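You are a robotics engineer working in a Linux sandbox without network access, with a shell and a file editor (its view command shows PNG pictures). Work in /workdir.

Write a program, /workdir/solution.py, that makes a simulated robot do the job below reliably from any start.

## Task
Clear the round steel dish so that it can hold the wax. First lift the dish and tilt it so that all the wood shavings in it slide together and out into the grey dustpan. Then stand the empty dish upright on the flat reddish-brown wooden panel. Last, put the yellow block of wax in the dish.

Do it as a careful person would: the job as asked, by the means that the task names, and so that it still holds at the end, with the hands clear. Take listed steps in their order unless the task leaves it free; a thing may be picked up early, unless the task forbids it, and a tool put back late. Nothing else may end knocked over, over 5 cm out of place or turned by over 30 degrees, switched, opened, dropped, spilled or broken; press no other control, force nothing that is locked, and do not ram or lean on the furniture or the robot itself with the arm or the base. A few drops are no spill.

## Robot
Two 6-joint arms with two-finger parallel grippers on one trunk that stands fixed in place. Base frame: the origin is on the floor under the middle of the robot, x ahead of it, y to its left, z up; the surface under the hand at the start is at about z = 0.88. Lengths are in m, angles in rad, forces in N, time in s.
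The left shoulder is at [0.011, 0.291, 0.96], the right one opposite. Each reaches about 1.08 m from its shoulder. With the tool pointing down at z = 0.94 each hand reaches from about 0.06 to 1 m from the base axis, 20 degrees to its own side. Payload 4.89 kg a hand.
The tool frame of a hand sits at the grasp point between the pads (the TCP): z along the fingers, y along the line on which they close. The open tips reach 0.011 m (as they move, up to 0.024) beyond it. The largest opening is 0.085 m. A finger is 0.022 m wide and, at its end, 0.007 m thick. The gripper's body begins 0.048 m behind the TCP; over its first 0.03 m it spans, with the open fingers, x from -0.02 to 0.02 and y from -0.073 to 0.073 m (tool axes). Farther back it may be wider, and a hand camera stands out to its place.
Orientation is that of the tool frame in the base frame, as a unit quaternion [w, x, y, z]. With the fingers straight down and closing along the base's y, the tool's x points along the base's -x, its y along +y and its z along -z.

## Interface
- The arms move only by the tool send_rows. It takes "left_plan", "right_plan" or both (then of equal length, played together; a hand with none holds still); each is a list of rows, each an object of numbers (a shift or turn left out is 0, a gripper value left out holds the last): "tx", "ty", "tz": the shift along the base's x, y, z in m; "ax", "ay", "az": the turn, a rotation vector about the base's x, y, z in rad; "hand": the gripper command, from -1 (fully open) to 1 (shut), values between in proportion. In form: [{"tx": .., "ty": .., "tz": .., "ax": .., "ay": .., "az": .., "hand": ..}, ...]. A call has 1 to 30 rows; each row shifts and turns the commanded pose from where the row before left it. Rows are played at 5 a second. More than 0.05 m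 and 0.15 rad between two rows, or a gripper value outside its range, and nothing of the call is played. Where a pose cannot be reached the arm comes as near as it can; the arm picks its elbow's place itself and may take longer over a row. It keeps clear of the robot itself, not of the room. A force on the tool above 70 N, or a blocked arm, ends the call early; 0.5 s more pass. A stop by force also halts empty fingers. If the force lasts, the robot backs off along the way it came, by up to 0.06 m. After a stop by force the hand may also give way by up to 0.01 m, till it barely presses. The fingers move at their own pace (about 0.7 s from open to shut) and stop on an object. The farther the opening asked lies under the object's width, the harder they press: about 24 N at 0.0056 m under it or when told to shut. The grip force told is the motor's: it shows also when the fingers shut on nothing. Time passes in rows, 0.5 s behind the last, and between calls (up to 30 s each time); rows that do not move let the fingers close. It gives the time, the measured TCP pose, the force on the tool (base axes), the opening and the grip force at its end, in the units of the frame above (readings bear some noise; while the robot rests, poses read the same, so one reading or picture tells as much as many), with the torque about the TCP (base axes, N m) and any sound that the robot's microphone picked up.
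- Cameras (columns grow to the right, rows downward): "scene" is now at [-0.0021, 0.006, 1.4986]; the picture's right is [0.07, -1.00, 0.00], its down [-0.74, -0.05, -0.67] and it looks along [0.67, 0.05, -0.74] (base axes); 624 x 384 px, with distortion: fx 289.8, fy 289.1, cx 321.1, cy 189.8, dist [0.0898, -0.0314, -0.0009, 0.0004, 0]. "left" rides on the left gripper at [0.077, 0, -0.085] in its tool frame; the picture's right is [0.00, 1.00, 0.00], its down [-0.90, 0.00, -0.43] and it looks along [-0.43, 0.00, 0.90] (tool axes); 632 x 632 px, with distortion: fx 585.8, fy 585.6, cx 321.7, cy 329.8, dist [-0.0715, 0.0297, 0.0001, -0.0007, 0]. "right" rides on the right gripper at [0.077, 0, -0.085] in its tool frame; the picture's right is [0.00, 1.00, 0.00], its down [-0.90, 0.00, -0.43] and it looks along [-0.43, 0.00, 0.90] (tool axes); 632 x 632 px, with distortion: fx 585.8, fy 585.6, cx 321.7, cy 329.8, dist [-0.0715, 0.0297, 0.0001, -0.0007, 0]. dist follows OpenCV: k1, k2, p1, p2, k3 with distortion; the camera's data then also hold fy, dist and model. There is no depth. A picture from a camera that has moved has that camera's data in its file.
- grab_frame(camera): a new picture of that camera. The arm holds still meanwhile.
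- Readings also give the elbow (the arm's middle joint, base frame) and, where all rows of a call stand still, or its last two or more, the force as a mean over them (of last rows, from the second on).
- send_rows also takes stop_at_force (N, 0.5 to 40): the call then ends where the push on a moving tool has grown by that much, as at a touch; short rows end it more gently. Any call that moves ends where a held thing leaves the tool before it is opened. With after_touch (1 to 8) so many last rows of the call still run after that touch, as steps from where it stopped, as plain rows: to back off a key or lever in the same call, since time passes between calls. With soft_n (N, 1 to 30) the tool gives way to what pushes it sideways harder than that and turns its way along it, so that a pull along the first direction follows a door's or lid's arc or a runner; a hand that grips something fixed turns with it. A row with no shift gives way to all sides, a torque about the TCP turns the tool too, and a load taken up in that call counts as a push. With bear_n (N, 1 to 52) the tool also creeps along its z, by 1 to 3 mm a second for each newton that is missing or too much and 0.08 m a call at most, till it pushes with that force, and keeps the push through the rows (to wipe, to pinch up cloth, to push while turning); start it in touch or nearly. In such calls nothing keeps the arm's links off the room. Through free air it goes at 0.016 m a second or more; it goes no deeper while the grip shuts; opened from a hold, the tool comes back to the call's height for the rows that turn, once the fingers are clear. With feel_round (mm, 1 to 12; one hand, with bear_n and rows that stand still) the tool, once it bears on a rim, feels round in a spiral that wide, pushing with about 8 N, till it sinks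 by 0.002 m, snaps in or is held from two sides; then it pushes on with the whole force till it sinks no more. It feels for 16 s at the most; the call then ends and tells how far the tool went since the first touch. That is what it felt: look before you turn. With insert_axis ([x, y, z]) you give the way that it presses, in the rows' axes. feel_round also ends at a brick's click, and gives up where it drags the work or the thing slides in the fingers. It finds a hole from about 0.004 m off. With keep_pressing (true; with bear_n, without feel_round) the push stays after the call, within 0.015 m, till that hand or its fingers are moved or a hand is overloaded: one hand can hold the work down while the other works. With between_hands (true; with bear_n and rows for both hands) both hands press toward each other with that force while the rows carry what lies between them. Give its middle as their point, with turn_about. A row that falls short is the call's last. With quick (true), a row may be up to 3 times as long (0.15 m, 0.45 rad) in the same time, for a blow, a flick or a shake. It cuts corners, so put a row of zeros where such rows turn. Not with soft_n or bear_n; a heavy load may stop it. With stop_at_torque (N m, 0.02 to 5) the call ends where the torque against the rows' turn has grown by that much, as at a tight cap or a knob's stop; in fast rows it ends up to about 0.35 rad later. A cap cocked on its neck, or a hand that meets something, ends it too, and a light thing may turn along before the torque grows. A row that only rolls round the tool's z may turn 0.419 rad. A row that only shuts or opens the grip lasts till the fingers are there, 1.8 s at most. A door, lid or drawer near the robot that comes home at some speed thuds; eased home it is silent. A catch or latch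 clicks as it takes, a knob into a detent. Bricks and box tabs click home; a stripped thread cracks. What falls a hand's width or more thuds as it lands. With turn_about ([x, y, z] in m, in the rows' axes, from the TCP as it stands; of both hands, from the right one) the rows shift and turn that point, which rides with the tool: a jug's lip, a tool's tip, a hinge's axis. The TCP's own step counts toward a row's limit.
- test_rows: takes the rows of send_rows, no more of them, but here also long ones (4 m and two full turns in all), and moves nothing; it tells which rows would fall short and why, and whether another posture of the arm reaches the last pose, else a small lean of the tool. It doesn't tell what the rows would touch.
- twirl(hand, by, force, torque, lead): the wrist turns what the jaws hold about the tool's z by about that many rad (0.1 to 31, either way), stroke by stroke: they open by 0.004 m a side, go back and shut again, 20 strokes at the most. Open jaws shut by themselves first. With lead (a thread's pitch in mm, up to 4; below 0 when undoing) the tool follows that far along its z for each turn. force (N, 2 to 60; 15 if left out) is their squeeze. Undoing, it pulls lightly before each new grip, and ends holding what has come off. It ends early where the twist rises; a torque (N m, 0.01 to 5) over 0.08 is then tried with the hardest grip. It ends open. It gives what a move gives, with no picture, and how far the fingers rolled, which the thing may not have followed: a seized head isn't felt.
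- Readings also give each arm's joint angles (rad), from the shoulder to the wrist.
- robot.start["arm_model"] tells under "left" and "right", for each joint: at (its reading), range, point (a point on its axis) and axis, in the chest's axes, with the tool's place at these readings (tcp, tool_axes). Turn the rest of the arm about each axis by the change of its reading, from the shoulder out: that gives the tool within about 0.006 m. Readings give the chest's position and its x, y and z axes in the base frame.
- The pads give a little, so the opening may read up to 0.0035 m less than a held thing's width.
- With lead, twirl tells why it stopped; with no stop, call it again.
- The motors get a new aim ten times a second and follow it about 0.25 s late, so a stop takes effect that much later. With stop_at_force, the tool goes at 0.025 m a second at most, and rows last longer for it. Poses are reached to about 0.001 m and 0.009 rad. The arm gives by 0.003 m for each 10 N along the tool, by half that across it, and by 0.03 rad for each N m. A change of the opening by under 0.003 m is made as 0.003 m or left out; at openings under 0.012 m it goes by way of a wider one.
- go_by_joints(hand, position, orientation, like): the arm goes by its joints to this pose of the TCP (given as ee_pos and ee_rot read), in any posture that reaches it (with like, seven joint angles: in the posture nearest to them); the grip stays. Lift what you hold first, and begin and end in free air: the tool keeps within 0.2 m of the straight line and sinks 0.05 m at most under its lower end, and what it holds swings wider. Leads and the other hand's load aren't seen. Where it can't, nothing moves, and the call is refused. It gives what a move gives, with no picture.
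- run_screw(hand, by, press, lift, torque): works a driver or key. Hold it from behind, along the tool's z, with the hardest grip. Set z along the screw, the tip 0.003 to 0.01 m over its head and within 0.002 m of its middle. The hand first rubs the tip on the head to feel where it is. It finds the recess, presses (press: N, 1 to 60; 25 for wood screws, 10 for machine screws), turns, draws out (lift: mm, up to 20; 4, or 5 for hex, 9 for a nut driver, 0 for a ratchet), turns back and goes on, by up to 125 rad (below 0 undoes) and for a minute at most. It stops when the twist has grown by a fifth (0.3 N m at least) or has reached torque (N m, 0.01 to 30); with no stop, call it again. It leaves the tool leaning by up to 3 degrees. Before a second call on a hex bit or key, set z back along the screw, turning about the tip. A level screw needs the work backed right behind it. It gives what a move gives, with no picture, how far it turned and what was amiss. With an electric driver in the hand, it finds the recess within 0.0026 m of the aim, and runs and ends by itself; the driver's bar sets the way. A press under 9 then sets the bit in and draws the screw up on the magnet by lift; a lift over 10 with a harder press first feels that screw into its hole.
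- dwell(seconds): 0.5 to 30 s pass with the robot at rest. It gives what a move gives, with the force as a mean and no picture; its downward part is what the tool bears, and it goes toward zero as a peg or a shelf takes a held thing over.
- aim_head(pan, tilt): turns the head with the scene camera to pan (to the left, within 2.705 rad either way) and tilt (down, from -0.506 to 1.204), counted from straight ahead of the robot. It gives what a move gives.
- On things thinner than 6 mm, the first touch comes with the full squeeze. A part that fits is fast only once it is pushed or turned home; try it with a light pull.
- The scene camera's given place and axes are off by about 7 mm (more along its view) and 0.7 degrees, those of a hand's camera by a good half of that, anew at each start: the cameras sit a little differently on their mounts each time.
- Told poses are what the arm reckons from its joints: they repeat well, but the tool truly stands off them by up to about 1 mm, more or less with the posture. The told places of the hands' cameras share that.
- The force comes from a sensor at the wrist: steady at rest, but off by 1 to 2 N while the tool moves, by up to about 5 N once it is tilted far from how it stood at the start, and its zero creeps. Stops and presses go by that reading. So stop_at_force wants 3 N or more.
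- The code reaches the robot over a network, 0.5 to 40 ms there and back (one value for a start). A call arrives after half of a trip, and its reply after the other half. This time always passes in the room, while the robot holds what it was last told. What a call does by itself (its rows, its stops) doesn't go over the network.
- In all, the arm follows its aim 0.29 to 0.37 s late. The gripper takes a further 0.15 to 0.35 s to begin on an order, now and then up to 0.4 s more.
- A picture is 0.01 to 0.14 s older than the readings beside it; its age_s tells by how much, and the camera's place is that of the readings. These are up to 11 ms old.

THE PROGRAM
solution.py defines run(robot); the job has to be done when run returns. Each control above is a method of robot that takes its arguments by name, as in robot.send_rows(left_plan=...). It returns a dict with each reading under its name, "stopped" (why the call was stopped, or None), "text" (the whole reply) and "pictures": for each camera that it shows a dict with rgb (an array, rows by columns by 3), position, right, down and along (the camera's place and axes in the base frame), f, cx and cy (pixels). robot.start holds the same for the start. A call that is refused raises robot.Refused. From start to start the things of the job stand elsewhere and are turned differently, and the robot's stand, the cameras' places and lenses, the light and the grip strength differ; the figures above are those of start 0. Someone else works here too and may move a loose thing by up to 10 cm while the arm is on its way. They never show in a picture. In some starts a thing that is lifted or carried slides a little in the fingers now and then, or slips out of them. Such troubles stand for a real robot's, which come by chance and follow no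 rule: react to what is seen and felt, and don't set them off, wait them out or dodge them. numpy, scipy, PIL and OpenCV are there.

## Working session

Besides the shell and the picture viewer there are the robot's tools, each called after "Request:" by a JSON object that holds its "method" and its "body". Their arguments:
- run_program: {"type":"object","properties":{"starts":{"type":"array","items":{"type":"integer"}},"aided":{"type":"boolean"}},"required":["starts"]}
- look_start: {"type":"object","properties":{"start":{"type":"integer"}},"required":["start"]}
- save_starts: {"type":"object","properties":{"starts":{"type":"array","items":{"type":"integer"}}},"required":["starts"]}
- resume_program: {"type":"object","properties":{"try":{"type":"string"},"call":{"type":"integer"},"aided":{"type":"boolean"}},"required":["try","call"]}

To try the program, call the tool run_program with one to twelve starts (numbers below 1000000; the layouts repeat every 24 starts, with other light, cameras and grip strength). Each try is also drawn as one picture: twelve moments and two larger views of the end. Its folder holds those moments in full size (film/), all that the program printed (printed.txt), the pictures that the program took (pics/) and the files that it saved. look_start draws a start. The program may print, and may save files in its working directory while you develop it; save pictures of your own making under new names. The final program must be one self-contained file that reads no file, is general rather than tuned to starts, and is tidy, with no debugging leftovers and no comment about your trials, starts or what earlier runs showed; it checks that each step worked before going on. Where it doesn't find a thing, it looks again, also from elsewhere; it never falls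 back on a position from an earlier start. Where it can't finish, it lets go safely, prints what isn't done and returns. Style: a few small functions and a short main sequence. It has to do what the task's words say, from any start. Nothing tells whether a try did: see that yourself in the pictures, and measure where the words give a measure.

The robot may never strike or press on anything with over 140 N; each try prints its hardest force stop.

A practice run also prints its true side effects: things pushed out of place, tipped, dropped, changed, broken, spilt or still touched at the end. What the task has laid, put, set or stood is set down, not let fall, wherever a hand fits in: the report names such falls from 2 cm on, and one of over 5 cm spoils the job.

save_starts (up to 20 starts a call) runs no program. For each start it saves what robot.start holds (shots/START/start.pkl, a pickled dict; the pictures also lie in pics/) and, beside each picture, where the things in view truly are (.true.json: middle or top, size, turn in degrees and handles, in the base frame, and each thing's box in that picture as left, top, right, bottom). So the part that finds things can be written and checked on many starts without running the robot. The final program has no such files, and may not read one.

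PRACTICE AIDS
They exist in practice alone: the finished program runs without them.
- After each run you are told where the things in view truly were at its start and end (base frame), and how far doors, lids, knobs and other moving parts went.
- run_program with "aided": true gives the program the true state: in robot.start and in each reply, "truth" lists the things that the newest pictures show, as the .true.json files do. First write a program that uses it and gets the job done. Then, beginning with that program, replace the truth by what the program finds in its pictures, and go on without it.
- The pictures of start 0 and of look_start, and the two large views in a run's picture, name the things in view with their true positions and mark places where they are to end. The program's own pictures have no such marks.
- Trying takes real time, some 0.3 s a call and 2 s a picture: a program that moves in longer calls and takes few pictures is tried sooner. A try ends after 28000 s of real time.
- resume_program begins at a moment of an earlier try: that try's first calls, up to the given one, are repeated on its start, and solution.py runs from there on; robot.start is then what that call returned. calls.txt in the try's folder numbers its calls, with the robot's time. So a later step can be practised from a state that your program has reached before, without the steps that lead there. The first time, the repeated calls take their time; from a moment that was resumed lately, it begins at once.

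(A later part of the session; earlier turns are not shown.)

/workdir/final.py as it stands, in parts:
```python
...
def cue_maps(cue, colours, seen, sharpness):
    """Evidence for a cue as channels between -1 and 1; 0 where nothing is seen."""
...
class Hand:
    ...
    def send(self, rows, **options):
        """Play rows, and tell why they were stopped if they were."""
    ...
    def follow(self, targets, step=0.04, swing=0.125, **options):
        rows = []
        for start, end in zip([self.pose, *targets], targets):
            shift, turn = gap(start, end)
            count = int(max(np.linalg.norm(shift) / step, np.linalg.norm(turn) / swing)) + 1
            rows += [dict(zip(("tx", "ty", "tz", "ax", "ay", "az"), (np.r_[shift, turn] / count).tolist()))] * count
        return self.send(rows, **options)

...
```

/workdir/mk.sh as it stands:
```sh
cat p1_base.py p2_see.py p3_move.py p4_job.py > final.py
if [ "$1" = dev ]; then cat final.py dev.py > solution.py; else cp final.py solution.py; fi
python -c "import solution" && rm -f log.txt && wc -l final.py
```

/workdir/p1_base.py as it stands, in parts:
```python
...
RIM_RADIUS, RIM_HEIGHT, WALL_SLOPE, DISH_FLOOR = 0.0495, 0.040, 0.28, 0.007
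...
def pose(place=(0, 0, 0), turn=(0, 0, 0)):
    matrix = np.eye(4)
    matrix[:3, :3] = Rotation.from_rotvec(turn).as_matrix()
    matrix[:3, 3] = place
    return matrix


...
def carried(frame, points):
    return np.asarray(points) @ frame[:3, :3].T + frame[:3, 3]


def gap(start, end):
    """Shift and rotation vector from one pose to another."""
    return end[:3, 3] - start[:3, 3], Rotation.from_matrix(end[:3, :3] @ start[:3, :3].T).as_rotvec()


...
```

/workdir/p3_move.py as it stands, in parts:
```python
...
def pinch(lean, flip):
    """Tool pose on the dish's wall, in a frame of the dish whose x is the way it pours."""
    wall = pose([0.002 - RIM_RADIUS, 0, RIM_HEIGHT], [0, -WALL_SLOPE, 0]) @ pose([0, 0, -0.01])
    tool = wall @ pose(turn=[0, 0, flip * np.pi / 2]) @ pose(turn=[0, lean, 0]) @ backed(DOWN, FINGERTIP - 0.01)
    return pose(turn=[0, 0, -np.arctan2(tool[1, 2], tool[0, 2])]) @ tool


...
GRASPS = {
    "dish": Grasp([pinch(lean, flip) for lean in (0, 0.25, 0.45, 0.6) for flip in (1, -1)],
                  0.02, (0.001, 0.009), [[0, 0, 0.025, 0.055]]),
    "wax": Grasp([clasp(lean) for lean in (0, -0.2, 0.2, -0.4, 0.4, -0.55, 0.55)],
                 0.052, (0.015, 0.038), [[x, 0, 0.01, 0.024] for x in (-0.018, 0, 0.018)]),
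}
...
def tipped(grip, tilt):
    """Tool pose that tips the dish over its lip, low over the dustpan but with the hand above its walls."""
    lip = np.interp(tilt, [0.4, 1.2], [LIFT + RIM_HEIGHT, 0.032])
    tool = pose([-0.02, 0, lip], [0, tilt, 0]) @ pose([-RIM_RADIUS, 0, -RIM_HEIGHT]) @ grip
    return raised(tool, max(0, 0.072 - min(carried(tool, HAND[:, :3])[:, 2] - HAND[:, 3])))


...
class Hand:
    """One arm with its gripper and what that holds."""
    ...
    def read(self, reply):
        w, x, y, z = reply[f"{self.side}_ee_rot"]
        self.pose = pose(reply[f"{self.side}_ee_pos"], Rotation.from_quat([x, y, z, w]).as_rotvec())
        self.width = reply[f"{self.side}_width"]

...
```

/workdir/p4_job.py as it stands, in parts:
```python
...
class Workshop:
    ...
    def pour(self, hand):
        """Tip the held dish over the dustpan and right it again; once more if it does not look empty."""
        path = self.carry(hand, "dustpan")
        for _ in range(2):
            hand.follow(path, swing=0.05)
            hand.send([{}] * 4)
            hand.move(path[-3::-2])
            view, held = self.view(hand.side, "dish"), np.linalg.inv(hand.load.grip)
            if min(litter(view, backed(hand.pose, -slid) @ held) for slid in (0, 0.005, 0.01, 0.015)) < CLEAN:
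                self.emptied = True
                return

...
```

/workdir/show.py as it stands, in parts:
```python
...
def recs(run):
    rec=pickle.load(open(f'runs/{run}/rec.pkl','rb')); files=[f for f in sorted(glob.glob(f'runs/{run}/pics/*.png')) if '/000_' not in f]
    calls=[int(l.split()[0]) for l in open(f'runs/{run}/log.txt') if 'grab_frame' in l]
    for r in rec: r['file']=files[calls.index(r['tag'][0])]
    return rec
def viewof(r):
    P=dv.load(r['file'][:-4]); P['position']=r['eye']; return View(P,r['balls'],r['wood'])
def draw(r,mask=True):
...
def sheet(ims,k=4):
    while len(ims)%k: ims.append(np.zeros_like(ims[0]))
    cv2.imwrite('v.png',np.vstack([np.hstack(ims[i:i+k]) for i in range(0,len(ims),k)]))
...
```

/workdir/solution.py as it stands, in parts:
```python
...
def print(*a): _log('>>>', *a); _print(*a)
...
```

```bash
cd /workdir && grep -h "SCATTER" runs/014_*/log.txt | cut -c1-100; sed -n '/^ 14 /,/^ 20 /p' runs/014_start52/log.txt | cut -c1-140; grep GRIP runs/014_start52/log.txt
cat p1_base.py p2_see.py p3_move.py > solution.py && cat >> solution.py <<'EOF'

def run(robot):
    h = Hand(robot, 'right')
    grip = pinch(0.25, 1)
    for g in GRASPS['dish'].grips:
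        if abs(g[2, 0] - h.pose[2, 0]) + abs(g[2,2]-h.pose[2,2]) + abs(g[2,1]-h.pose[2,1]) < 0.05: grip = g
    aim = h.pose @ np.linalg.inv(tipped(grip, 0))
    robot.grab_frame(camera='right')
    prev = 0
    for tilt in np.r_[np.linspace(0.1, 0.8, 3), np.arange(0.9, 2.06, 0.08)]:
        rows = []
        a = aim @ tipped(grip, tilt)
        shift, turn = gap(h.pose, a); n = int(np.linalg.norm(turn) / 0.05) + 1
        r = robot.send_rows(right_plan=[dict(zip(("tx", "ty", "tz", "ax", "ay", "az"), (np.r_[shift, turn] / n).tolist()))] * n); h.read(r)
        D = h.pose @ np.linalg.inv(grip)
        sh = [np.round(1000*carried(np.linalg.inv(aim), t['centre'])).astype(int).tolist() for t in r['truth'] if t['name'] == 'wood shaving']
        print(int(np.degrees(tilt)), 'lip', np.round(1000*carried(np.linalg.inv(aim) @ D, [RIM_RADIUS, 0, RIM_HEIGHT]))[[0,2]], sh)
EOF
```

```text
      SCATTER [[0.035, -0.029], [0.001, -0.017]]
      SCATTER [[-0.007, -0.027], [0.068, -0.05], [0.055, 0.081]]
      SCATTER [[0.049, 0.058], [-0.002, -0.015], [0.021, -0.013]]
      SCATTER [[-0.014, 0.009], [0.034, -0.004], [0.012, -0.023]]
      SCATTER [[0.055, 0.01], [-0.0, 0.014], [0.029, -0.045]]
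      SCATTER [[0.039, -0.019], [-0.001, -0.023], [0.031, 0.023]]
      SCATTER [[0.036, -0.027], [0.021, 0.011], [0.058, 0.03]]
      SCATTER [[0.041, -0.03], [0.084, -0.015], [0.02, 0.039]]
      SCATTER [[0.045, -0.001], [0.02, 0.031]]
      SCATTER [[0.058, -0.043], [-0.02, -0.024]]
      SCATTER [[0.064, -0.03], [0.051, 0.02], [0.037, -0.035]]
      SCATTER [[-0.017, 0.012], [0.022, -0.011], [0.043, -0.022]]
 14 t=37.4 r n=17 [0.3233, -0.0887, 1.0074] w=0.0056 F=[0.9, -0.2, -1.7]
        T dish [0.37, -0.099, 0.987] yaw -91.0 tilt 2
 15 grab_frame {'camera': 'right'}
      refine dustpan (15, 'right') [ 0.405 -0.168  0.88 ] tilt 0 score 0.06 moved 5 err [-1. -4.] dyaw -2
      AIM dir -99 at [ 0.008 -0.001]
 16 t=44.2 r n=30 [0.3705, -0.1528, 0.9981] w=0.0056 F=[0.2, 3.9, 1.9]
        T dish [0.385, -0.122, 0.958] yaw -130.0 tilt 80
 17 t=47.4 r n=13 [0.4039, -0.1944, 1.036] w=0.0056 F=[1.0, 6.0, 3.6]
        T dish [0.406, -0.148, 1.012] yaw -171.0 tilt 116
 18 t=48.9 r n=4 [0.4037, -0.1943, 1.0359] w=0.0056 F=[1.2, 5.9, 3.4]
 19 t=53.7 r n=21 [0.3216, -0.0933, 1.008] w=0.0056 F=[-0.3, -0.3, -0.9]
        T dish [0.369, -0.104, 0.987] yaw -90.0 tilt 2
 20 grab_frame {'camera': 'right'}
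      GRIP dish right lean 21 room +0.015 cam +0.24 yaw -70 ('dustpan', 'panel')
      GRIP wax left lean 11 room +0.053 cam -0.20 yaw -103 ('dish',)
```

Request:
{"method": "resume_program", "body": {"try": "014_start52", "call": 15, "aided": true}}

```text
start 52: the program ran to its end; ended at 58 s after 19 calls; force stops 0; side effects: oil dish tipped; oil dish is still touched; picture: runs/015_start52/film.png
truly, at the start (base frame, m): steel oil dish middle [0.836, -0.216, 0.9], turned -108.0 degrees; dustpan middle [0.383, -0.19, 0.912], turned 48.0 degrees; wood shaving middle [0.825, -0.23, 0.896], turned -107.0 degrees; wood shaving middle [0.837, -0.202, 0.893], turned -106.0 degrees; wood shaving middle [0.861, -0.225, 0.895], turned -107.0 degrees; cherry panel middle [0.862, 0.154, 0.889], turned -154.0 degrees; beeswax block middle [0.701, -0.103, 0.891], turned 81.0 degrees; sanding block middle [0.51, 0.11, 0.895], turned -100.0 degrees
truly, at the end (base frame, m): steel oil dish middle [0.404, -0.142, 1.009], turned -169.0 degrees; dustpan middle [0.383, -0.19, 0.912], turned 48.0 degrees; wood shaving middle [0.382, -0.194, 0.892], turned 143.0 degrees; wood shaving middle [0.404, -0.177, 0.89], turned -155.0 degrees; cherry panel middle [0.862, 0.154, 0.889], turned -154.0 degrees; beeswax block middle [0.701, -0.103, 0.891], turned 81.0 degrees; sanding block middle [0.51, 0.11, 0.895], turned -100.0 degrees
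5 lip [-20. 125.] [[-63, -15, 106], [-83, 6, 106], [-52, 18, 105]]
25 lip [-21. 119.] [[-60, -14, 113], [-75, 5, 118], [-58, 17, 112]]
45 lip [-20.  78.] [[-59, -11, 85], [-69, 5, 92], [-55, 15, 82]]
51 lip [-20.  67.] [[-56, -11, 76], [-66, 6, 85], [-53, 13, 73]]
56 lip [-20.  59.] [[-55, -12, 71], [-65, 5, 81], [-52, 12, 67]]
60 lip [-20.  48.] [[-53, -12, 63], [-63, 4, 73], [-52, 12, 59]]
65 lip [-20.  39.] [[-46, -13, 54], [-60, 1, 65], [-50, 12, 53]]
69 lip [-20.  32.] [[-44, -13, 50], [-57, 1, 61], [-48, 12, 48]]
74 lip [-19.  33.] [[-42, -13, 52], [-54, 1, 65], [-47, 12, 51]]
79 lip [-20.  31.] [[-40, -14, 52], [-52, 1, 66], [-45, 12, 51]]
83 lip [-20.  32.] [[-39, -13, 55], [-50, 0, 70], [-44, 12, 55]]
88 lip [-21.  32.] [[-21, -8, 50], [-39, -11, 54], [-35, 12, 52]]
92 lip [-19.  32.] [[2, -12, 17], [-34, -11, 55], [-28, 11, 52]]
97 lip [-20.  39.] [[10, -46, 12], [-27, -8, 60], [-20, 12, 57]]
101 lip [-20.  48.] [[12, -50, 12], [10, -22, 10], [43, 6, 13]]
106 lip [-19.  57.] [[12, -50, 12], [12, -22, 10], [43, 6, 13]]
111 lip [-20.  67.] [[12, -50, 12], [12, -22, 10], [43, 6, 13]]
115 lip [-20.  76.] [[12, -50, 12], [12, -22, 10], [43, 6, 13]]
```

```bash
cd /workdir && python - <<'EOF'
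s=open('p4_job.py').read()
s=s.replace('''            hand.follow(path, swing=0.05)
            hand.send([{}] * 4)
''','''            if not hand.follow(path[:11], swing=0.06):
                hand.follow(path[11:], swing=0.015)     # slowly while the shavings slide, so that they don't roll far
''')
open('p4_job.py','w').write(s)
EOF
sh mk.sh dev
cat > scat.py <<'EOF'
import sys,glob,numpy as np
for r in sys.argv[1:]:
    P=[]
    for f in glob.glob(f'runs/{r}_*/log.txt'):
        for l in open(f):
            if 'SCATTER' in l: P+=eval(l.split('SCATTER')[1]); break
    P=np.array(P); print(r,len(P),'mean',P.mean(0).round(3),'sd',P.std(0).round(3),'max',np.sort(np.linalg.norm(P,axis=1))[-4:].round(3))
EOF
```

```text
697 final.py
```

Request:
{"method": "run_program", "body": {"starts": [70,71,72,73,74,75,76,77,78,79,80,81], "aided": true}}

```text
start 70: the program ran to its end; ended at 119 s after 48 calls; force stops 0; side effects: none; picture: runs/016_start70/film.png
truly, at the start (base frame, m): steel oil dish middle [0.87, -0.323, 0.9], turned -77.0 degrees; dustpan middle [0.492, -0.251, 0.912], turned -44.0 degrees; wood shaving middle [0.867, -0.34, 0.896], turned -77.0 degrees; wood shaving middle [0.863, -0.311, 0.893], turned -75.0 degrees; wood shaving middle [0.896, -0.318, 0.895], turned -77.0 degrees; cherry panel middle [0.848, 0.118, 0.889], turned -102.0 degrees; beeswax block middle [0.662, 0.017, 0.891], turned -67.0 degrees; sanding block middle [0.51, 0.06, 0.895], turned -100.0 degrees; diamond sharpening stone middle [0.5, 0.35, 0.893], turned -179.0 degrees; leather strop middle [0.629, 0.306, 0.888], turned 179.0 degrees; short pine board middle [0.323, 0.37, 0.89], turned 180.0 degrees
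truly, at the end (base frame, m): steel oil dish middle [0.85, 0.117, 0.918], turned 43.0 degrees; dustpan middle [0.492, -0.251, 0.912], turned -44.0 degrees; wood shaving middle [0.577, -0.276, 0.893], turned 176.0 degrees; wood shaving middle [0.509, -0.28, 0.89], turned 168.0 degrees; wood shaving middle [0.549, -0.276, 0.894], turned 152.0 degrees; cherry panel middle [0.848, 0.118, 0.889], turned -102.0 degrees; beeswax block middle [0.851, 0.117, 0.916], turned -56.0 degrees
Done: the shavings are poured out, and the dish stands on the panel with the wax in it.

start 71: the program ran to its end; ended at 114 s after 48 calls; force stops 0; side effects: none; picture: runs/016_start71/film.png
truly, at the start (base frame, m): steel oil dish middle [0.776, -0.212, 0.9], turned 164.0 degrees; dustpan middle [0.403, -0.095, 0.912], turned 178.0 degrees; wood shaving middle [0.762, -0.202, 0.896], turned 164.0 degrees; wood shaving middle [0.79, -0.213, 0.893], turned 166.0 degrees; wood shaving middle [0.768, -0.238, 0.895], turned 164.0 degrees; cherry panel middle [0.86, 0.25, 0.889], turned 153.0 degrees; beeswax block middle [0.681, 0.074, 0.891], turned -69.0 degrees; sanding block middle [0.51, 0.11, 0.895], turned -100.0 degrees; diamond sharpening stone middle [0.5, 0.4, 0.893], turned -179.0 degrees; short pine board middle [0.323, 0.42, 0.89], turned 180.0 degrees; leather strop middle [0.629, 0.356, 0.888], turned 179.0 degrees
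truly, at the end (base frame, m): steel oil dish middle [0.862, 0.25, 0.918], turned -113.0 degrees; dustpan middle [0.403, -0.095, 0.912], turned 178.0 degrees; wood shaving middle [0.37, -0.069, 0.894], turned 58.0 degrees; wood shaving middle [0.326, -0.043, 0.89], turned 10.0 degrees; wood shaving middle [0.368, -0.106, 0.894], turned 91.0 degrees; cherry panel middle [0.86, 0.25, 0.889], turned 153.0 degrees; beeswax block middle [0.862, 0.25, 0.916], turned -53.0 degrees
Done: the shavings are poured out, and the dish stands on the panel with the wax in it.

start 72: the program ran to its end; ended at 118 s after 48 calls; force stops 0; side effects: none; picture: runs/016_start72/film.png
truly, at the start (base frame, m): steel oil dish middle [0.821, -0.253, 0.9], turned -53.0 degrees; dustpan middle [0.513, -0.141, 0.912], turned 159.0 degrees; wood shaving middle [0.825, -0.27, 0.896], turned -53.0 degrees; wood shaving middle [0.81, -0.245, 0.893], turned -51.0 degrees; wood shaving middle [0.843, -0.238, 0.895], turned -53.0 degrees; cherry panel middle [0.871, 0.247, 0.889], turned -99.0 degrees; beeswax block middle [0.538, 0.22, 0.891], turned 76.0 degrees; sanding block middle [0.56, 0.11, 0.895], turned -100.0 degrees; diamond sharpening stone middle [0.55, 0.4, 0.893], turned -179.0 degrees; short pine board middle [0.373, 0.42, 0.89], turned 180.0 degrees
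truly, at the end (base frame, m): steel oil dish middle [0.869, 0.251, 0.918], turned 29.0 degrees; dustpan middle [0.513, -0.141, 0.912], turned 159.0 degrees; wood shaving middle [0.529, -0.118, 0.892], turned -7.0 degrees; wood shaving middle [0.475, -0.134, 0.89], turned -148.0 degrees; wood shaving middle [0.52, -0.061, 0.893], turned -30.0 degrees; cherry panel middle [0.871, 0.247, 0.889], turned -99.0 degrees; beeswax block middle [0.87, 0.252, 0.916], turned 82.0 degrees
Done: the shavings are poured out, and the dish stands on the panel with the wax in it.

start 73: the program ran to its end; ended at 139 s after 59 calls; force stops 0; side effects: none; picture: runs/016_start73/film.png
truly, at the start (base frame, m): steel oil dish middle [0.788, -0.25, 0.9], turned -55.0 degrees; dustpan middle [0.461, -0.204, 0.912], turned -88.0 degrees; wood shaving middle [0.792, -0.267, 0.896], turned -54.0 degrees; wood shaving middle [0.777, -0.241, 0.893], turned -53.0 degrees; wood shaving middle [0.81, -0.235, 0.895], turned -55.0 degrees; cherry panel middle [0.867, 0.108, 0.889], turned 131.0 degrees; beeswax block middle [0.683, 0.042, 0.891], turned 70.0 degrees; sanding block middle [0.51, 0.11, 0.895], turned -100.0 degrees
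truly, at the end (base frame, m): steel oil dish middle [0.868, 0.108, 0.918], turned 40.0 degrees; dustpan middle [0.461, -0.204, 0.912], turned -88.0 degrees; wood shaving middle [0.464, -0.241, 0.893], turned -163.0 degrees; wood shaving middle [0.465, -0.278, 0.89], turned 74.0 degrees; wood shaving middle [0.495, -0.243, 0.892], turned -6.0 degrees; cherry panel middle [0.867, 0.108, 0.889], turned 131.0 degrees; beeswax block middle [0.868, 0.107, 0.916], turned 121.0 degrees
Looking again: the wax is not where it should be.
Done: the shavings are poured out, and the dish stands on the panel with the wax in it.

start 74: the program ran to its end; ended at 115 s after 48 calls; force stops 0; side effects: none; picture: runs/016_start74/film.png
truly, at the start (base frame, m): steel oil dish middle [0.894, -0.164, 0.9], turned -129.0 degrees; dustpan middle [0.596, -0.109, 0.912], turned -7.0 degrees; wood shaving middle [0.879, -0.172, 0.896], turned -129.0 degrees; wood shaving middle [0.9, -0.151, 0.893], turned -127.0 degrees; wood shaving middle [0.915, -0.181, 0.895], turned -129.0 degrees; cherry panel middle [0.885, 0.044, 0.889], turned -9.0 degrees; beeswax block middle [0.835, 0.278, 0.891], turned 20.0 degrees; sanding block middle [0.56, 0.11, 0.895], turned -100.0 degrees; diamond sharpening stone middle [0.55, 0.4, 0.893], turned -179.0 degrees
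truly, at the end (base frame, m): steel oil dish middle [0.882, 0.015, 0.918], turned -85.0 degrees; dustpan middle [0.596, -0.109, 0.912], turned -7.0 degrees; wood shaving middle [0.631, -0.107, 0.894], turned -77.0 degrees; wood shaving middle [0.679, -0.122, 0.891], turned 164.0 degrees; wood shaving middle [0.65, -0.126, 0.894], turned -40.0 degrees; cherry panel middle [0.885, 0.044, 0.889], turned -9.0 degrees; beeswax block middle [0.883, 0.015, 0.916], turned -3.0 degrees
Done: the shavings are poured out, and the dish stands on the panel with the wax in it.

start 75: the program ran to its end; ended at 119 s after 48 calls; force stops 0; side effects: none; picture: runs/016_start75/film.png
truly, at the start (base frame, m): steel oil dish middle [0.892, -0.152, 0.9], turned -3.0 degrees; dustpan middle [0.431, -0.21, 0.912], turned 2.0 degrees; wood shaving middle [0.908, -0.159, 0.896], turned -3.0 degrees; wood shaving middle [0.878, -0.155, 0.893], turned -1.0 degrees; wood shaving middle [0.894, -0.125, 0.895], turned -3.0 degrees; cherry panel middle [0.882, 0.163, 0.889], turned 176.0 degrees; beeswax block middle [0.807, 0.005, 0.891], turned -5.0 degrees; sanding block middle [0.51, 0.06, 0.895], turned -100.0 degrees; diamond sharpening stone middle [0.5, 0.35, 0.893], turned -179.0 degrees; leather strop middle [0.629, 0.306, 0.888], turned 179.0 degrees; short pine board middle [0.323, 0.37, 0.89], turned 180.0 degrees
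truly, at the end (base frame, m): steel oil dish middle [0.883, 0.161, 0.918], turned 57.0 degrees; dustpan middle [0.431, -0.21, 0.912], turned 2.0 degrees; wood shaving middle [0.476, -0.187, 0.893], turned 110.0 degrees; wood shaving middle [0.503, -0.246, 0.891], turned 35.0 degrees; wood shaving middle [0.536, -0.285, 0.894], turned -35.0 degrees; cherry panel middle [0.882, 0.163, 0.889], turned 176.0 degrees; beeswax block middle [0.884, 0.161, 0.916], turned 6.0 degrees
Done: the shavings are poured out, and the dish stands on the panel with the wax in it.

start 76: the program ran to its end; ended at 120 s after 48 calls; force stops 0; side effects: none; picture: runs/016_start76/film.png
truly, at the start (base frame, m): steel oil dish middle [0.836, -0.216, 0.9], turned -108.0 degrees; dustpan middle [0.383, -0.19, 0.912], turned 48.0 degrees; wood shaving middle [0.825, -0.23, 0.896], turned -107.0 degrees; wood shaving middle [0.837, -0.202, 0.893], turned -106.0 degrees; wood shaving middle [0.861, -0.225, 0.895], turned -107.0 degrees; cherry panel middle [0.862, 0.154, 0.889], turned -154.0 degrees; beeswax block middle [0.701, -0.103, 0.891], turned 81.0 degrees; sanding block middle [0.51, 0.11, 0.895], turned -100.0 degrees
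truly, at the end (base frame, m): steel oil dish middle [0.865, 0.152, 0.918], turned -20.0 degrees; dustpan middle [0.383, -0.19, 0.912], turned 48.0 degrees; wood shaving middle [0.393, -0.21, 0.892], turned 155.0 degrees; wood shaving middle [0.418, -0.195, 0.89], turned 141.0 degrees; wood shaving middle [0.431, -0.224, 0.893], turned 130.0 degrees; cherry panel middle [0.862, 0.154, 0.889], turned -154.0 degrees; beeswax block middle [0.865, 0.152, 0.916], turned 121.0 degrees
Done: the shavings are poured out, and the dish stands on the panel with the wax in it.

start 77: the program ran to its end; ended at 118 s after 48 calls; force stops 0; side effects: none; picture: runs/016_start77/film.png
truly, at the start (base frame, m): steel oil dish middle [0.838, 0.053, 0.9], turned -172.0 degrees; dustpan middle [0.411, -0.121, 0.912], turned 90.0 degrees; wood shaving middle [0.821, 0.057, 0.896], turned -172.0 degrees; wood shaving middle [0.851, 0.058, 0.893], turned -170.0 degrees; wood shaving middle [0.841, 0.026, 0.895], turned -172.0 degrees; cherry panel middle [0.811, 0.267, 0.889], turned -158.0 degrees; beeswax block middle [0.697, -0.014, 0.891], turned -115.0 degrees; sanding block middle [0.51, 0.16, 0.895], turned -100.0 degrees; diamond sharpening stone middle [0.5, 0.45, 0.893], turned -179.0 degrees; leather strop middle [0.629, 0.406, 0.888], turned 179.0 degrees; short pine board middle [0.323, 0.47, 0.89], turned 180.0 degrees
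truly, at the end (base frame, m): steel oil dish middle [0.81, 0.268, 0.918], turned -123.0 degrees; dustpan middle [0.411, -0.121, 0.912], turned 90.0 degrees; wood shaving middle [0.436, -0.09, 0.893], turned -110.0 degrees; wood shaving middle [0.411, -0.065, 0.89], turned 132.0 degrees; wood shaving middle [0.436, -0.118, 0.892], turned 104.0 degrees; cherry panel middle [0.811, 0.267, 0.889], turned -158.0 degrees; beeswax block middle [0.81, 0.268, 0.916], turned -94.0 degrees
Done: the shavings are poured out, and the dish stands on the panel with the wax in it.

start 78: the program ran to its end; ended at 112 s after 48 calls; force stops 0; side effects: none; picture: runs/016_start78/film.png
truly, at the start (base frame, m): steel oil dish middle [0.491, 0.234, 0.9], turned -125.0 degrees; dustpan middle [0.713, 0.28, 0.912], turned -93.0 degrees; wood shaving middle [0.477, 0.225, 0.896], turned -125.0 degrees; wood shaving middle [0.496, 0.247, 0.893], turned -123.0 degrees; wood shaving middle [0.513, 0.218, 0.895], turned -125.0 degrees; cherry panel middle [0.271, -0.233, 0.889], turned -95.0 degrees; beeswax block middle [0.35, 0.083, 0.891], turned 52.0 degrees
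truly, at the end (base frame, m): steel oil dish middle [0.271, -0.234, 0.918], turned -135.0 degrees; dustpan middle [0.713, 0.28, 0.912], turned -93.0 degrees; wood shaving middle [0.744, 0.308, 0.893], turned 81.0 degrees; wood shaving middle [0.738, 0.227, 0.894], turned 103.0 degrees; cherry panel middle [0.271, -0.233, 0.889], turned -95.0 degrees; beeswax block middle [0.271, -0.234, 0.916], turned 21.0 degrees
Done: the shavings are poured out, and the dish stands on the panel with the wax in it.

start 79: the program ran to its end; ended at 115 s after 48 calls; force stops 0; side effects: none; picture: runs/016_start79/film.png
truly, at the start (base frame, m): steel oil dish middle [0.858, -0.282, 0.9], turned 12.0 degrees; dustpan middle [0.479, -0.196, 0.912], turned -85.0 degrees; wood shaving middle [0.875, -0.285, 0.896], turned 12.0 degrees; wood shaving middle [0.846, -0.288, 0.893], turned 14.0 degrees; wood shaving middle [0.853, -0.256, 0.895], turned 12.0 degrees; cherry panel middle [0.85, 0.06, 0.889], turned -78.0 degrees; beeswax block middle [0.669, 0.099, 0.891], turned -135.0 degrees; sanding block middle [0.51, 0.11, 0.895], turned -100.0 degrees
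truly, at the end (base frame, m): steel oil dish middle [0.851, 0.059, 0.918], turned -11.0 degrees; dustpan middle [0.479, -0.196, 0.912], turned -85.0 degrees; wood shaving middle [0.511, -0.281, 0.892], turned -145.0 degrees; wood shaving middle [0.458, -0.263, 0.89], turned -158.0 degrees; wood shaving middle [0.491, -0.223, 0.892], turned -123.0 degrees; cherry panel middle [0.85, 0.06, 0.889], turned -78.0 degrees; beeswax block middle [0.851, 0.059, 0.916], turned -163.0 degrees
Done: the shavings are poured out, and the dish stands on the panel with the wax in it.

start 80: the program ran to its end; ended at 140 s after 63 calls; force stops 0; side effects: none; picture: runs/016_start80/film.png
truly, at the start (base frame, m): steel oil dish middle [0.866, -0.338, 0.9], turned 22.0 degrees; dustpan middle [0.389, -0.264, 0.912], turned 45.0 degrees; wood shaving middle [0.883, -0.338, 0.896], turned 22.0 degrees; wood shaving middle [0.855, -0.346, 0.893], turned 24.0 degrees; wood shaving middle [0.856, -0.313, 0.895], turned 22.0 degrees; cherry panel middle [0.831, 0.284, 0.889], turned -131.0 degrees; beeswax block middle [0.64, 0.098, 0.891], turned 107.0 degrees; sanding block middle [0.51, 0.06, 0.895], turned -100.0 degrees
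truly, at the end (base frame, m): steel oil dish middle [0.811, 0.309, 0.918], turned 126.0 degrees; dustpan middle [0.389, -0.264, 0.912], turned 44.0 degrees; wood shaving middle [0.389, -0.286, 0.892], turned 149.0 degrees; wood shaving middle [0.471, -0.236, 0.891], turned -98.0 degrees; wood shaving middle [0.507, -0.279, 0.894], turned 156.0 degrees; cherry panel middle [0.831, 0.284, 0.889], turned -131.0 degrees; beeswax block middle [0.811, 0.308, 0.916], turned 130.0 degrees
Looking again: the wax slipped out of the fingers.
Done: the shavings are poured out, and the dish stands on the panel with the wax in it.

start 81: the program ran to its end; ended at 120 s after 48 calls; force stops 0; side effects: none; picture: runs/016_start81/film.png
truly, at the start (base frame, m): steel oil dish middle [0.872, -0.209, 0.9], turned 69.0 degrees; dustpan middle [0.442, -0.21, 0.912], turned 125.0 degrees; wood shaving middle [0.884, -0.197, 0.896], turned 69.0 degrees; wood shaving middle [0.87, -0.223, 0.893], turned 71.0 degrees; wood shaving middle [0.847, -0.199, 0.895], turned 69.0 degrees; cherry panel middle [0.878, 0.105, 0.889], turned -90.0 degrees; beeswax block middle [0.802, -0.064, 0.891], turned 21.0 degrees; sanding block middle [0.51, 0.11, 0.895], turned -100.0 degrees
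truly, at the end (base frame, m): steel oil dish middle [0.88, 0.103, 0.918], turned 137.0 degrees; dustpan middle [0.442, -0.21, 0.912], turned 125.0 degrees; wood shaving middle [0.465, -0.214, 0.893], turned 19.0 degrees; wood shaving middle [0.438, -0.175, 0.89], turned -176.0 degrees; wood shaving middle [0.415, -0.231, 0.893], turned 43.0 degrees; cherry panel middle [0.878, 0.105, 0.889], turned -90.0 degrees; beeswax block middle [0.88, 0.102, 0.916], turned 19.0 degrees
Done: the shavings are poured out, and the dish stands on the panel with the wax in it.
```

```bash
cd /workdir && python scat.py 012 014 016; grep -h "litter" runs/016_start78/log.txt | tail -1; grep -c "T dustpan" runs/01[246]_*/log.txt | grep -v ":1"; grep -h "AIM\|SCATTER" runs/016_*/log.txt | cut -c1-100 | paste - -
```

```text
012 31 mean [0.021 0.   ] sd [0.021 0.024] max [0.051 0.062 0.067 0.067]
014 33 mean [ 0.029 -0.005] sd [0.026 0.03 ] max [0.076 0.084 0.085 0.098]
016 31 mean [ 0.024 -0.008] sd [0.031 0.025] max [0.072 0.081 0.082 0.102]
      litter (28, 'left') 0.000 shavings(pan) [(-0.065, 0.029, 0.893), (0.019, 0.002, 0.89), (0.017, 0.028, 0.894)]
      AIM dir 61 at [0.012 0.004]	      SCATTER [[0.047, -0.01], [0.021, -0.001]]
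      AIM dir -154 at [0.01  0.001]	      SCATTER [[0.021, 0.019], [-0.009, 0.06], [0.005, -0.014]]
      AIM dir -140 at [0.012 0.001]	      SCATTER [[0.059, -0.012], [0.003, -0.01], [0.069, 0.045]]
      AIM dir 84 at [0.011 0.003]	      SCATTER [[-0.002, 0.008], [0.001, -0.028], [0.029, 0.008]]
      AIM dir -55 at [0.028 0.005]	      SCATTER [[-0.017, -0.023], [0.008, -0.015]]
      AIM dir -39 at [0.009 0.004]	      SCATTER [[-0.009, 0.015], [0.048, -0.016], [0.098, -0.027]]
      AIM dir -94 at [-0.002 -0.004]	      SCATTER [[0.02, -0.039], [0.026, -0.011], [0.056, -0.022]]
      AIM dir -80 at [0.013 0.001]	      SCATTER [[0.002, 0.008], [0.018, -0.049]]
      AIM dir 155 at [0.012 0.001]	      SCATTER [[0.081, 0.007], [-0.006, -0.003], [0.007, -0.026]]
      AIM dir 114 at [0.014 0.005]	      SCATTER [[0.002, -0.043], [0.013, 0.017]]
      AIM dir -71 at [ 0.008 -0.028]	      SCATTER [[-0.031, -0.052], [0.072, 0.006]]
      AIM dir -161 at [0.011 0.   ]	      SCATTER [[0.064, -0.005], [0.019, 0.011], [0.033, -0.048]]
```

View /workdir/runs/016_start78/film.png

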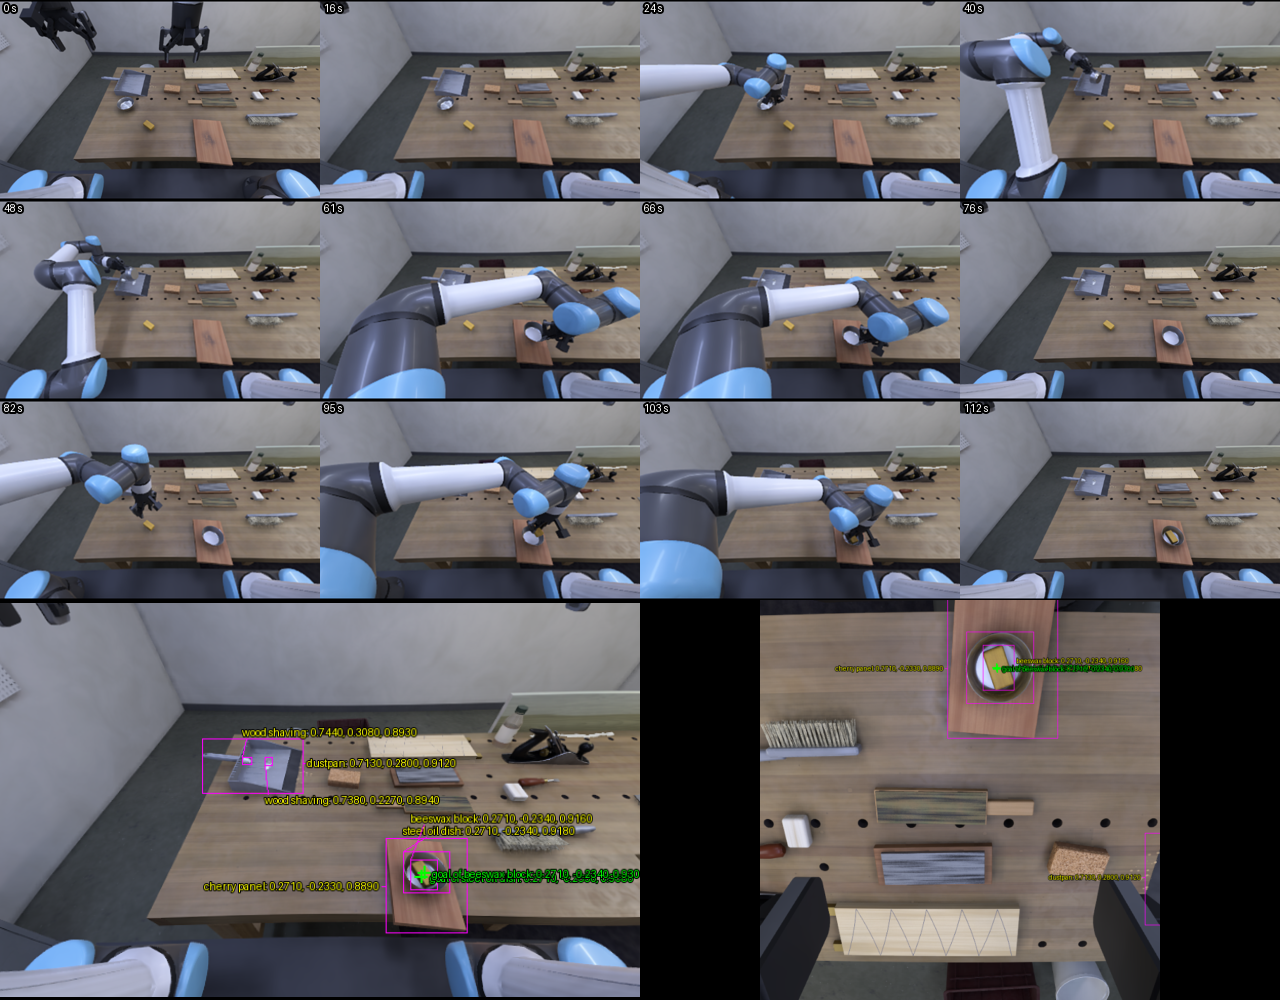

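```bash
cd /workdir && for r in runs/01[246]_*; do echo -n "${r#runs/} "; grep "dustpan" $r/log.txt | grep "locate\|refine" | head -4 | sed -E 's/.*\(([0-9]+), .([a-z]).*score ([-0-9.]+).*err (\[[^]]*\]).*dyaw (.*)/\2 \3 \4 \5/' | tr '\n' '|'; echo; done; python show.py 012_start26:15 016_start74:15 012_start50:15 016_start76:15 012_start54:15 016_start70:15 016_start80:15 016_start75:15
```

```text
012_start26 s 0.73 [-13.   6.] -0|r 0.65 [ 4. -7.] -0|l 0.29 [22. 93.] -7|r 0.03 [22.  3.] -0|
012_start34 s 0.80 [ -5. -14.] -2|r 0.85 [-2.  3.] -0|l 0.39 [-2.  3.] -0|r 0.04 [0. 1.] -0|
012_start48 s 0.86 [-3.  1.] -0|r 0.89 [-0. -2.] -0|l 0.38 [-0. -2.] -0|l 0.20 [-0. -2.] -0|
012_start50 s 0.76 [9. 6.] -0|r 0.71 [-1. -2.] 1|l 0.27 [517. 153.] -173|r 0.03 [12. -2.] 3|
012_start51 s 0.78 [-6.  9.] -1|r 0.88 [-6. -1.] 1|l 0.28 [-391.  269.] -2|r 0.06 [ 2. -1.] 1|
012_start53 s 0.81 [-16.  -2.] 0|r 0.80 [-1.  3.] 0|l 0.67 [-3.  3.] 0|l 0.07 [-1.  1.] 1|
012_start54 s 0.77 [ 6. -5.] 0|r 0.34 [ 314. -215.] 16|l 0.82 [-1.  2.] 0|l 0.08 [-1. -8.] 0|
012_start55 s 0.56 [10. -1.] -1|r 0.63 [0. 4.] 1|l 0.24 [618. 402.] -86|r 0.10 [-2.  4.] 1|
012_start56 s 0.76 [ 24. -16.] -1|r 0.88 [-1. -1.] -1|l 0.29 [681. 314.] 135|r 0.04 [1. 4.] 1|
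012_start57 s 0.82 [ 1. -1.] -1|r 0.91 [1. 4.] 1|l 0.27 [16.  9.] -1|r 0.11 [1. 1.] 1|
012_start59 s 0.86 [3. 3.] -1|r 0.90 [-2.  1.] -1|l 0.29 [585. 428.] -1|r 0.16 [0. 1.] -1|
012_start60 s 0.86 [1. 5.] 2|r 0.93 [1. 0.] 0|l 0.30 [691. 380.] 12|r 0.14 [1. 3.] 0|
014_start49 s 0.55 [3. 4.] 1|r 0.61 [-5. -4.] -1|l 0.29 [-387.  326.] 88|r 0.08 [ 5. -1.] -2|
014_start52 s 0.83 [ 4. -4.] -1|r 0.89 [-1.  1.] 1|l 0.41 [1. 1.] 1|r 0.06 [-1. -4.] -2|
014_start54 s 0.77 [ 6. -5.] 0|r 0.34 [ 314. -215.] 16|l 0.82 [-1.  2.] 0|l 0.08 [-1. -5.] 0|
014_start61 s 0.82 [12. -4.] 1|r 0.88 [-0. -4.] 1|l 0.29 [682. 393.] 21|r 0.15 [ -5. -24.] 1|
014_start62 s 0.73 [-5. -4.] -1|r 0.83 [-7. -4.] 1|l 0.61 [3. 1.] 1|l 0.05 [ 5. -1.] 1|
014_start63 s 0.83 [14. -3.] -1|r 0.81 [2. 5.] 0|l 0.68 [ 2. -3.] 0|r 0.08 [-1.  2.] 0|
014_start64 s 0.80 [ 8. -3.] 1|r 0.85 [ 0. -3.] -1|l 0.55 [-5. -3.] -1|r 0.13 [ 3. -1.] 1|
014_start65 s 0.71 [-10.  -9.] 2|r 0.83 [-3.  1.] 0|l 0.27 [-480.  221.] 29|l 0.11 [2. 1.] 2|
014_start66 s 0.60 [-4.  7.] 2|r 0.69 [-7.  2.] 2|l 0.22 [-462.  349.] 66|r 0.09 [3. 2.] 0|
014_start67 s 0.81 [7. 4.] 0|r 0.88 [ 2. -1.] -1|l 0.56 [5. 1.] 0|r 0.13 [5. 1.] 2|
014_start68 s 0.83 [8. 1.] -0|r 0.63 [-5. -4.] 1|l 0.48 [-5. -1.] 1|l 0.10 [-2. -1.] -0|
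014_start69 s 0.88 [16. -8.] 1|r 0.78 [-2.  2.] 1|l 0.30 [771. 217.] -95|r 0.14 [ 1. -0.] -1|
016_start70 s 0.63 [ 0. -5.] 1|r 0.73 [3. 5.] 1|l 0.25 [573. 573.] -136|r 0.07 [3. 3.] -0|
016_start71 s 0.87 [-13.   1.] 1|r 0.84 [ 2. -1.] 1|l 0.33 [2. 4.] 1|l 0.15 [ 2. -1.] -1|
016_start72 s 0.84 [-0. -9.] 1|r 0.90 [-0. -2.] -0|l 0.37 [-0. -2.] -0|l 0.19 [-0. -2.] -0|
016_start73 s 0.55 [ 5. -1.] 1|r 0.60 [ 0. -1.] -1|l 0.30 [635. 519.] -92|r 0.10 [3. 1.] -1|
016_start74 s 0.75 [-1. -2.] -0|r 0.61 [-6. -4.] -0|l 0.27 [512. 186.] -173|r 0.04 [17.  3.] 1|
016_start75 s 0.79 [ -3. -11.] -1|r 0.88 [-1.  4.] 1|l 0.30 [632. 596.] 177|r 0.14 [-3.  4.] 2|
016_start76 s 0.78 [4. 4.] 1|r 0.86 [-6. -4.] 1|l 0.43 [-1.  4.] 1|r 0.05 [ -6. -14.] -8|
016_start77 s 0.82 [12.  6.] 0|r 0.79 [-1.  3.] -1|l 0.65 [-6. -2.] 0|l 0.07 [-1.  1.] 0|
016_start78 s 0.79 [14.  5.] 0|r 0.34 [ 319. -200.] 17|l 0.83 [-6. -0.] 0|l 0.13 [ 1. -0.] 0|
016_start79 s 0.57 [  5. -19.] -1|r 0.62 [5. 1.] -1|l 0.24 [-410.  291.] 85|r 0.01 [ 5. -2.] -1|
016_start80 s 0.73 [  1. -11.] -2|r 0.89 [4. 2.] -1|l 0.30 [696. 369.] 135|r 0.09 [-4. -1.] -1|
016_start81 s 0.85 [-4. -4.] -1|r 0.83 [-2. -1.] -1|l 0.33 [681. 479.] 55|r 0.13 [ 1. -1.] -1|
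```

View /workdir/v.png

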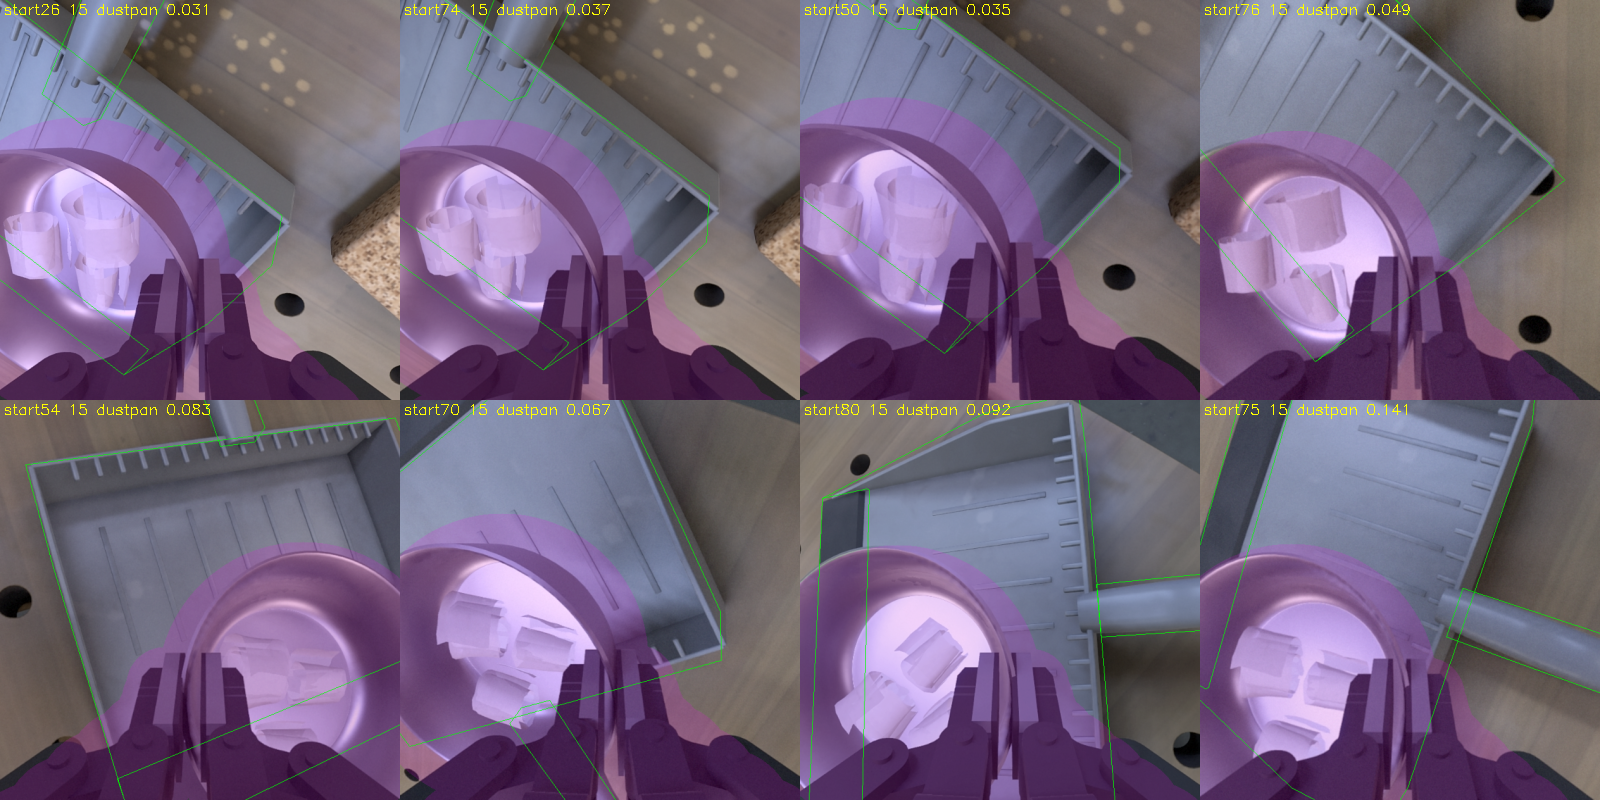

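```bash
cd /workdir && cat > t19.py <<'EOF'
from show import *
ims=[]
for a in sys.argv[1:]:
    run,calls=a.split(':'); R=recs(run)
    for c in calls.split(','):
        r=[r for r in R if r['tag'][0]==int(c) and r['name']=='dustpan'][-1]; v=viewof(r)
        ims.append(draw(r,False))
        col=np.float32(v.colours-v.wood); seen=np.ones(col.shape[:2],bool)
        m=np.dstack([(cue_maps(k,col,seen,1)[...,0]+1)*127 for k in ('grey','grey','dark')]).astype(np.uint8)
        n=400; m=cv2.resize(m,None,fx=n/m.shape[1],fy=n/m.shape[1],interpolation=cv2.INTER_AREA); c=np.zeros((n,n,3),np.uint8); c[:m.shape[0]]=m; ims.append(c)
sheet(ims)
EOF
python t19.py 016_start79:3,4,15 016_start73:4 012_start26:15 014_start61:15
```

```text
(no output)
```

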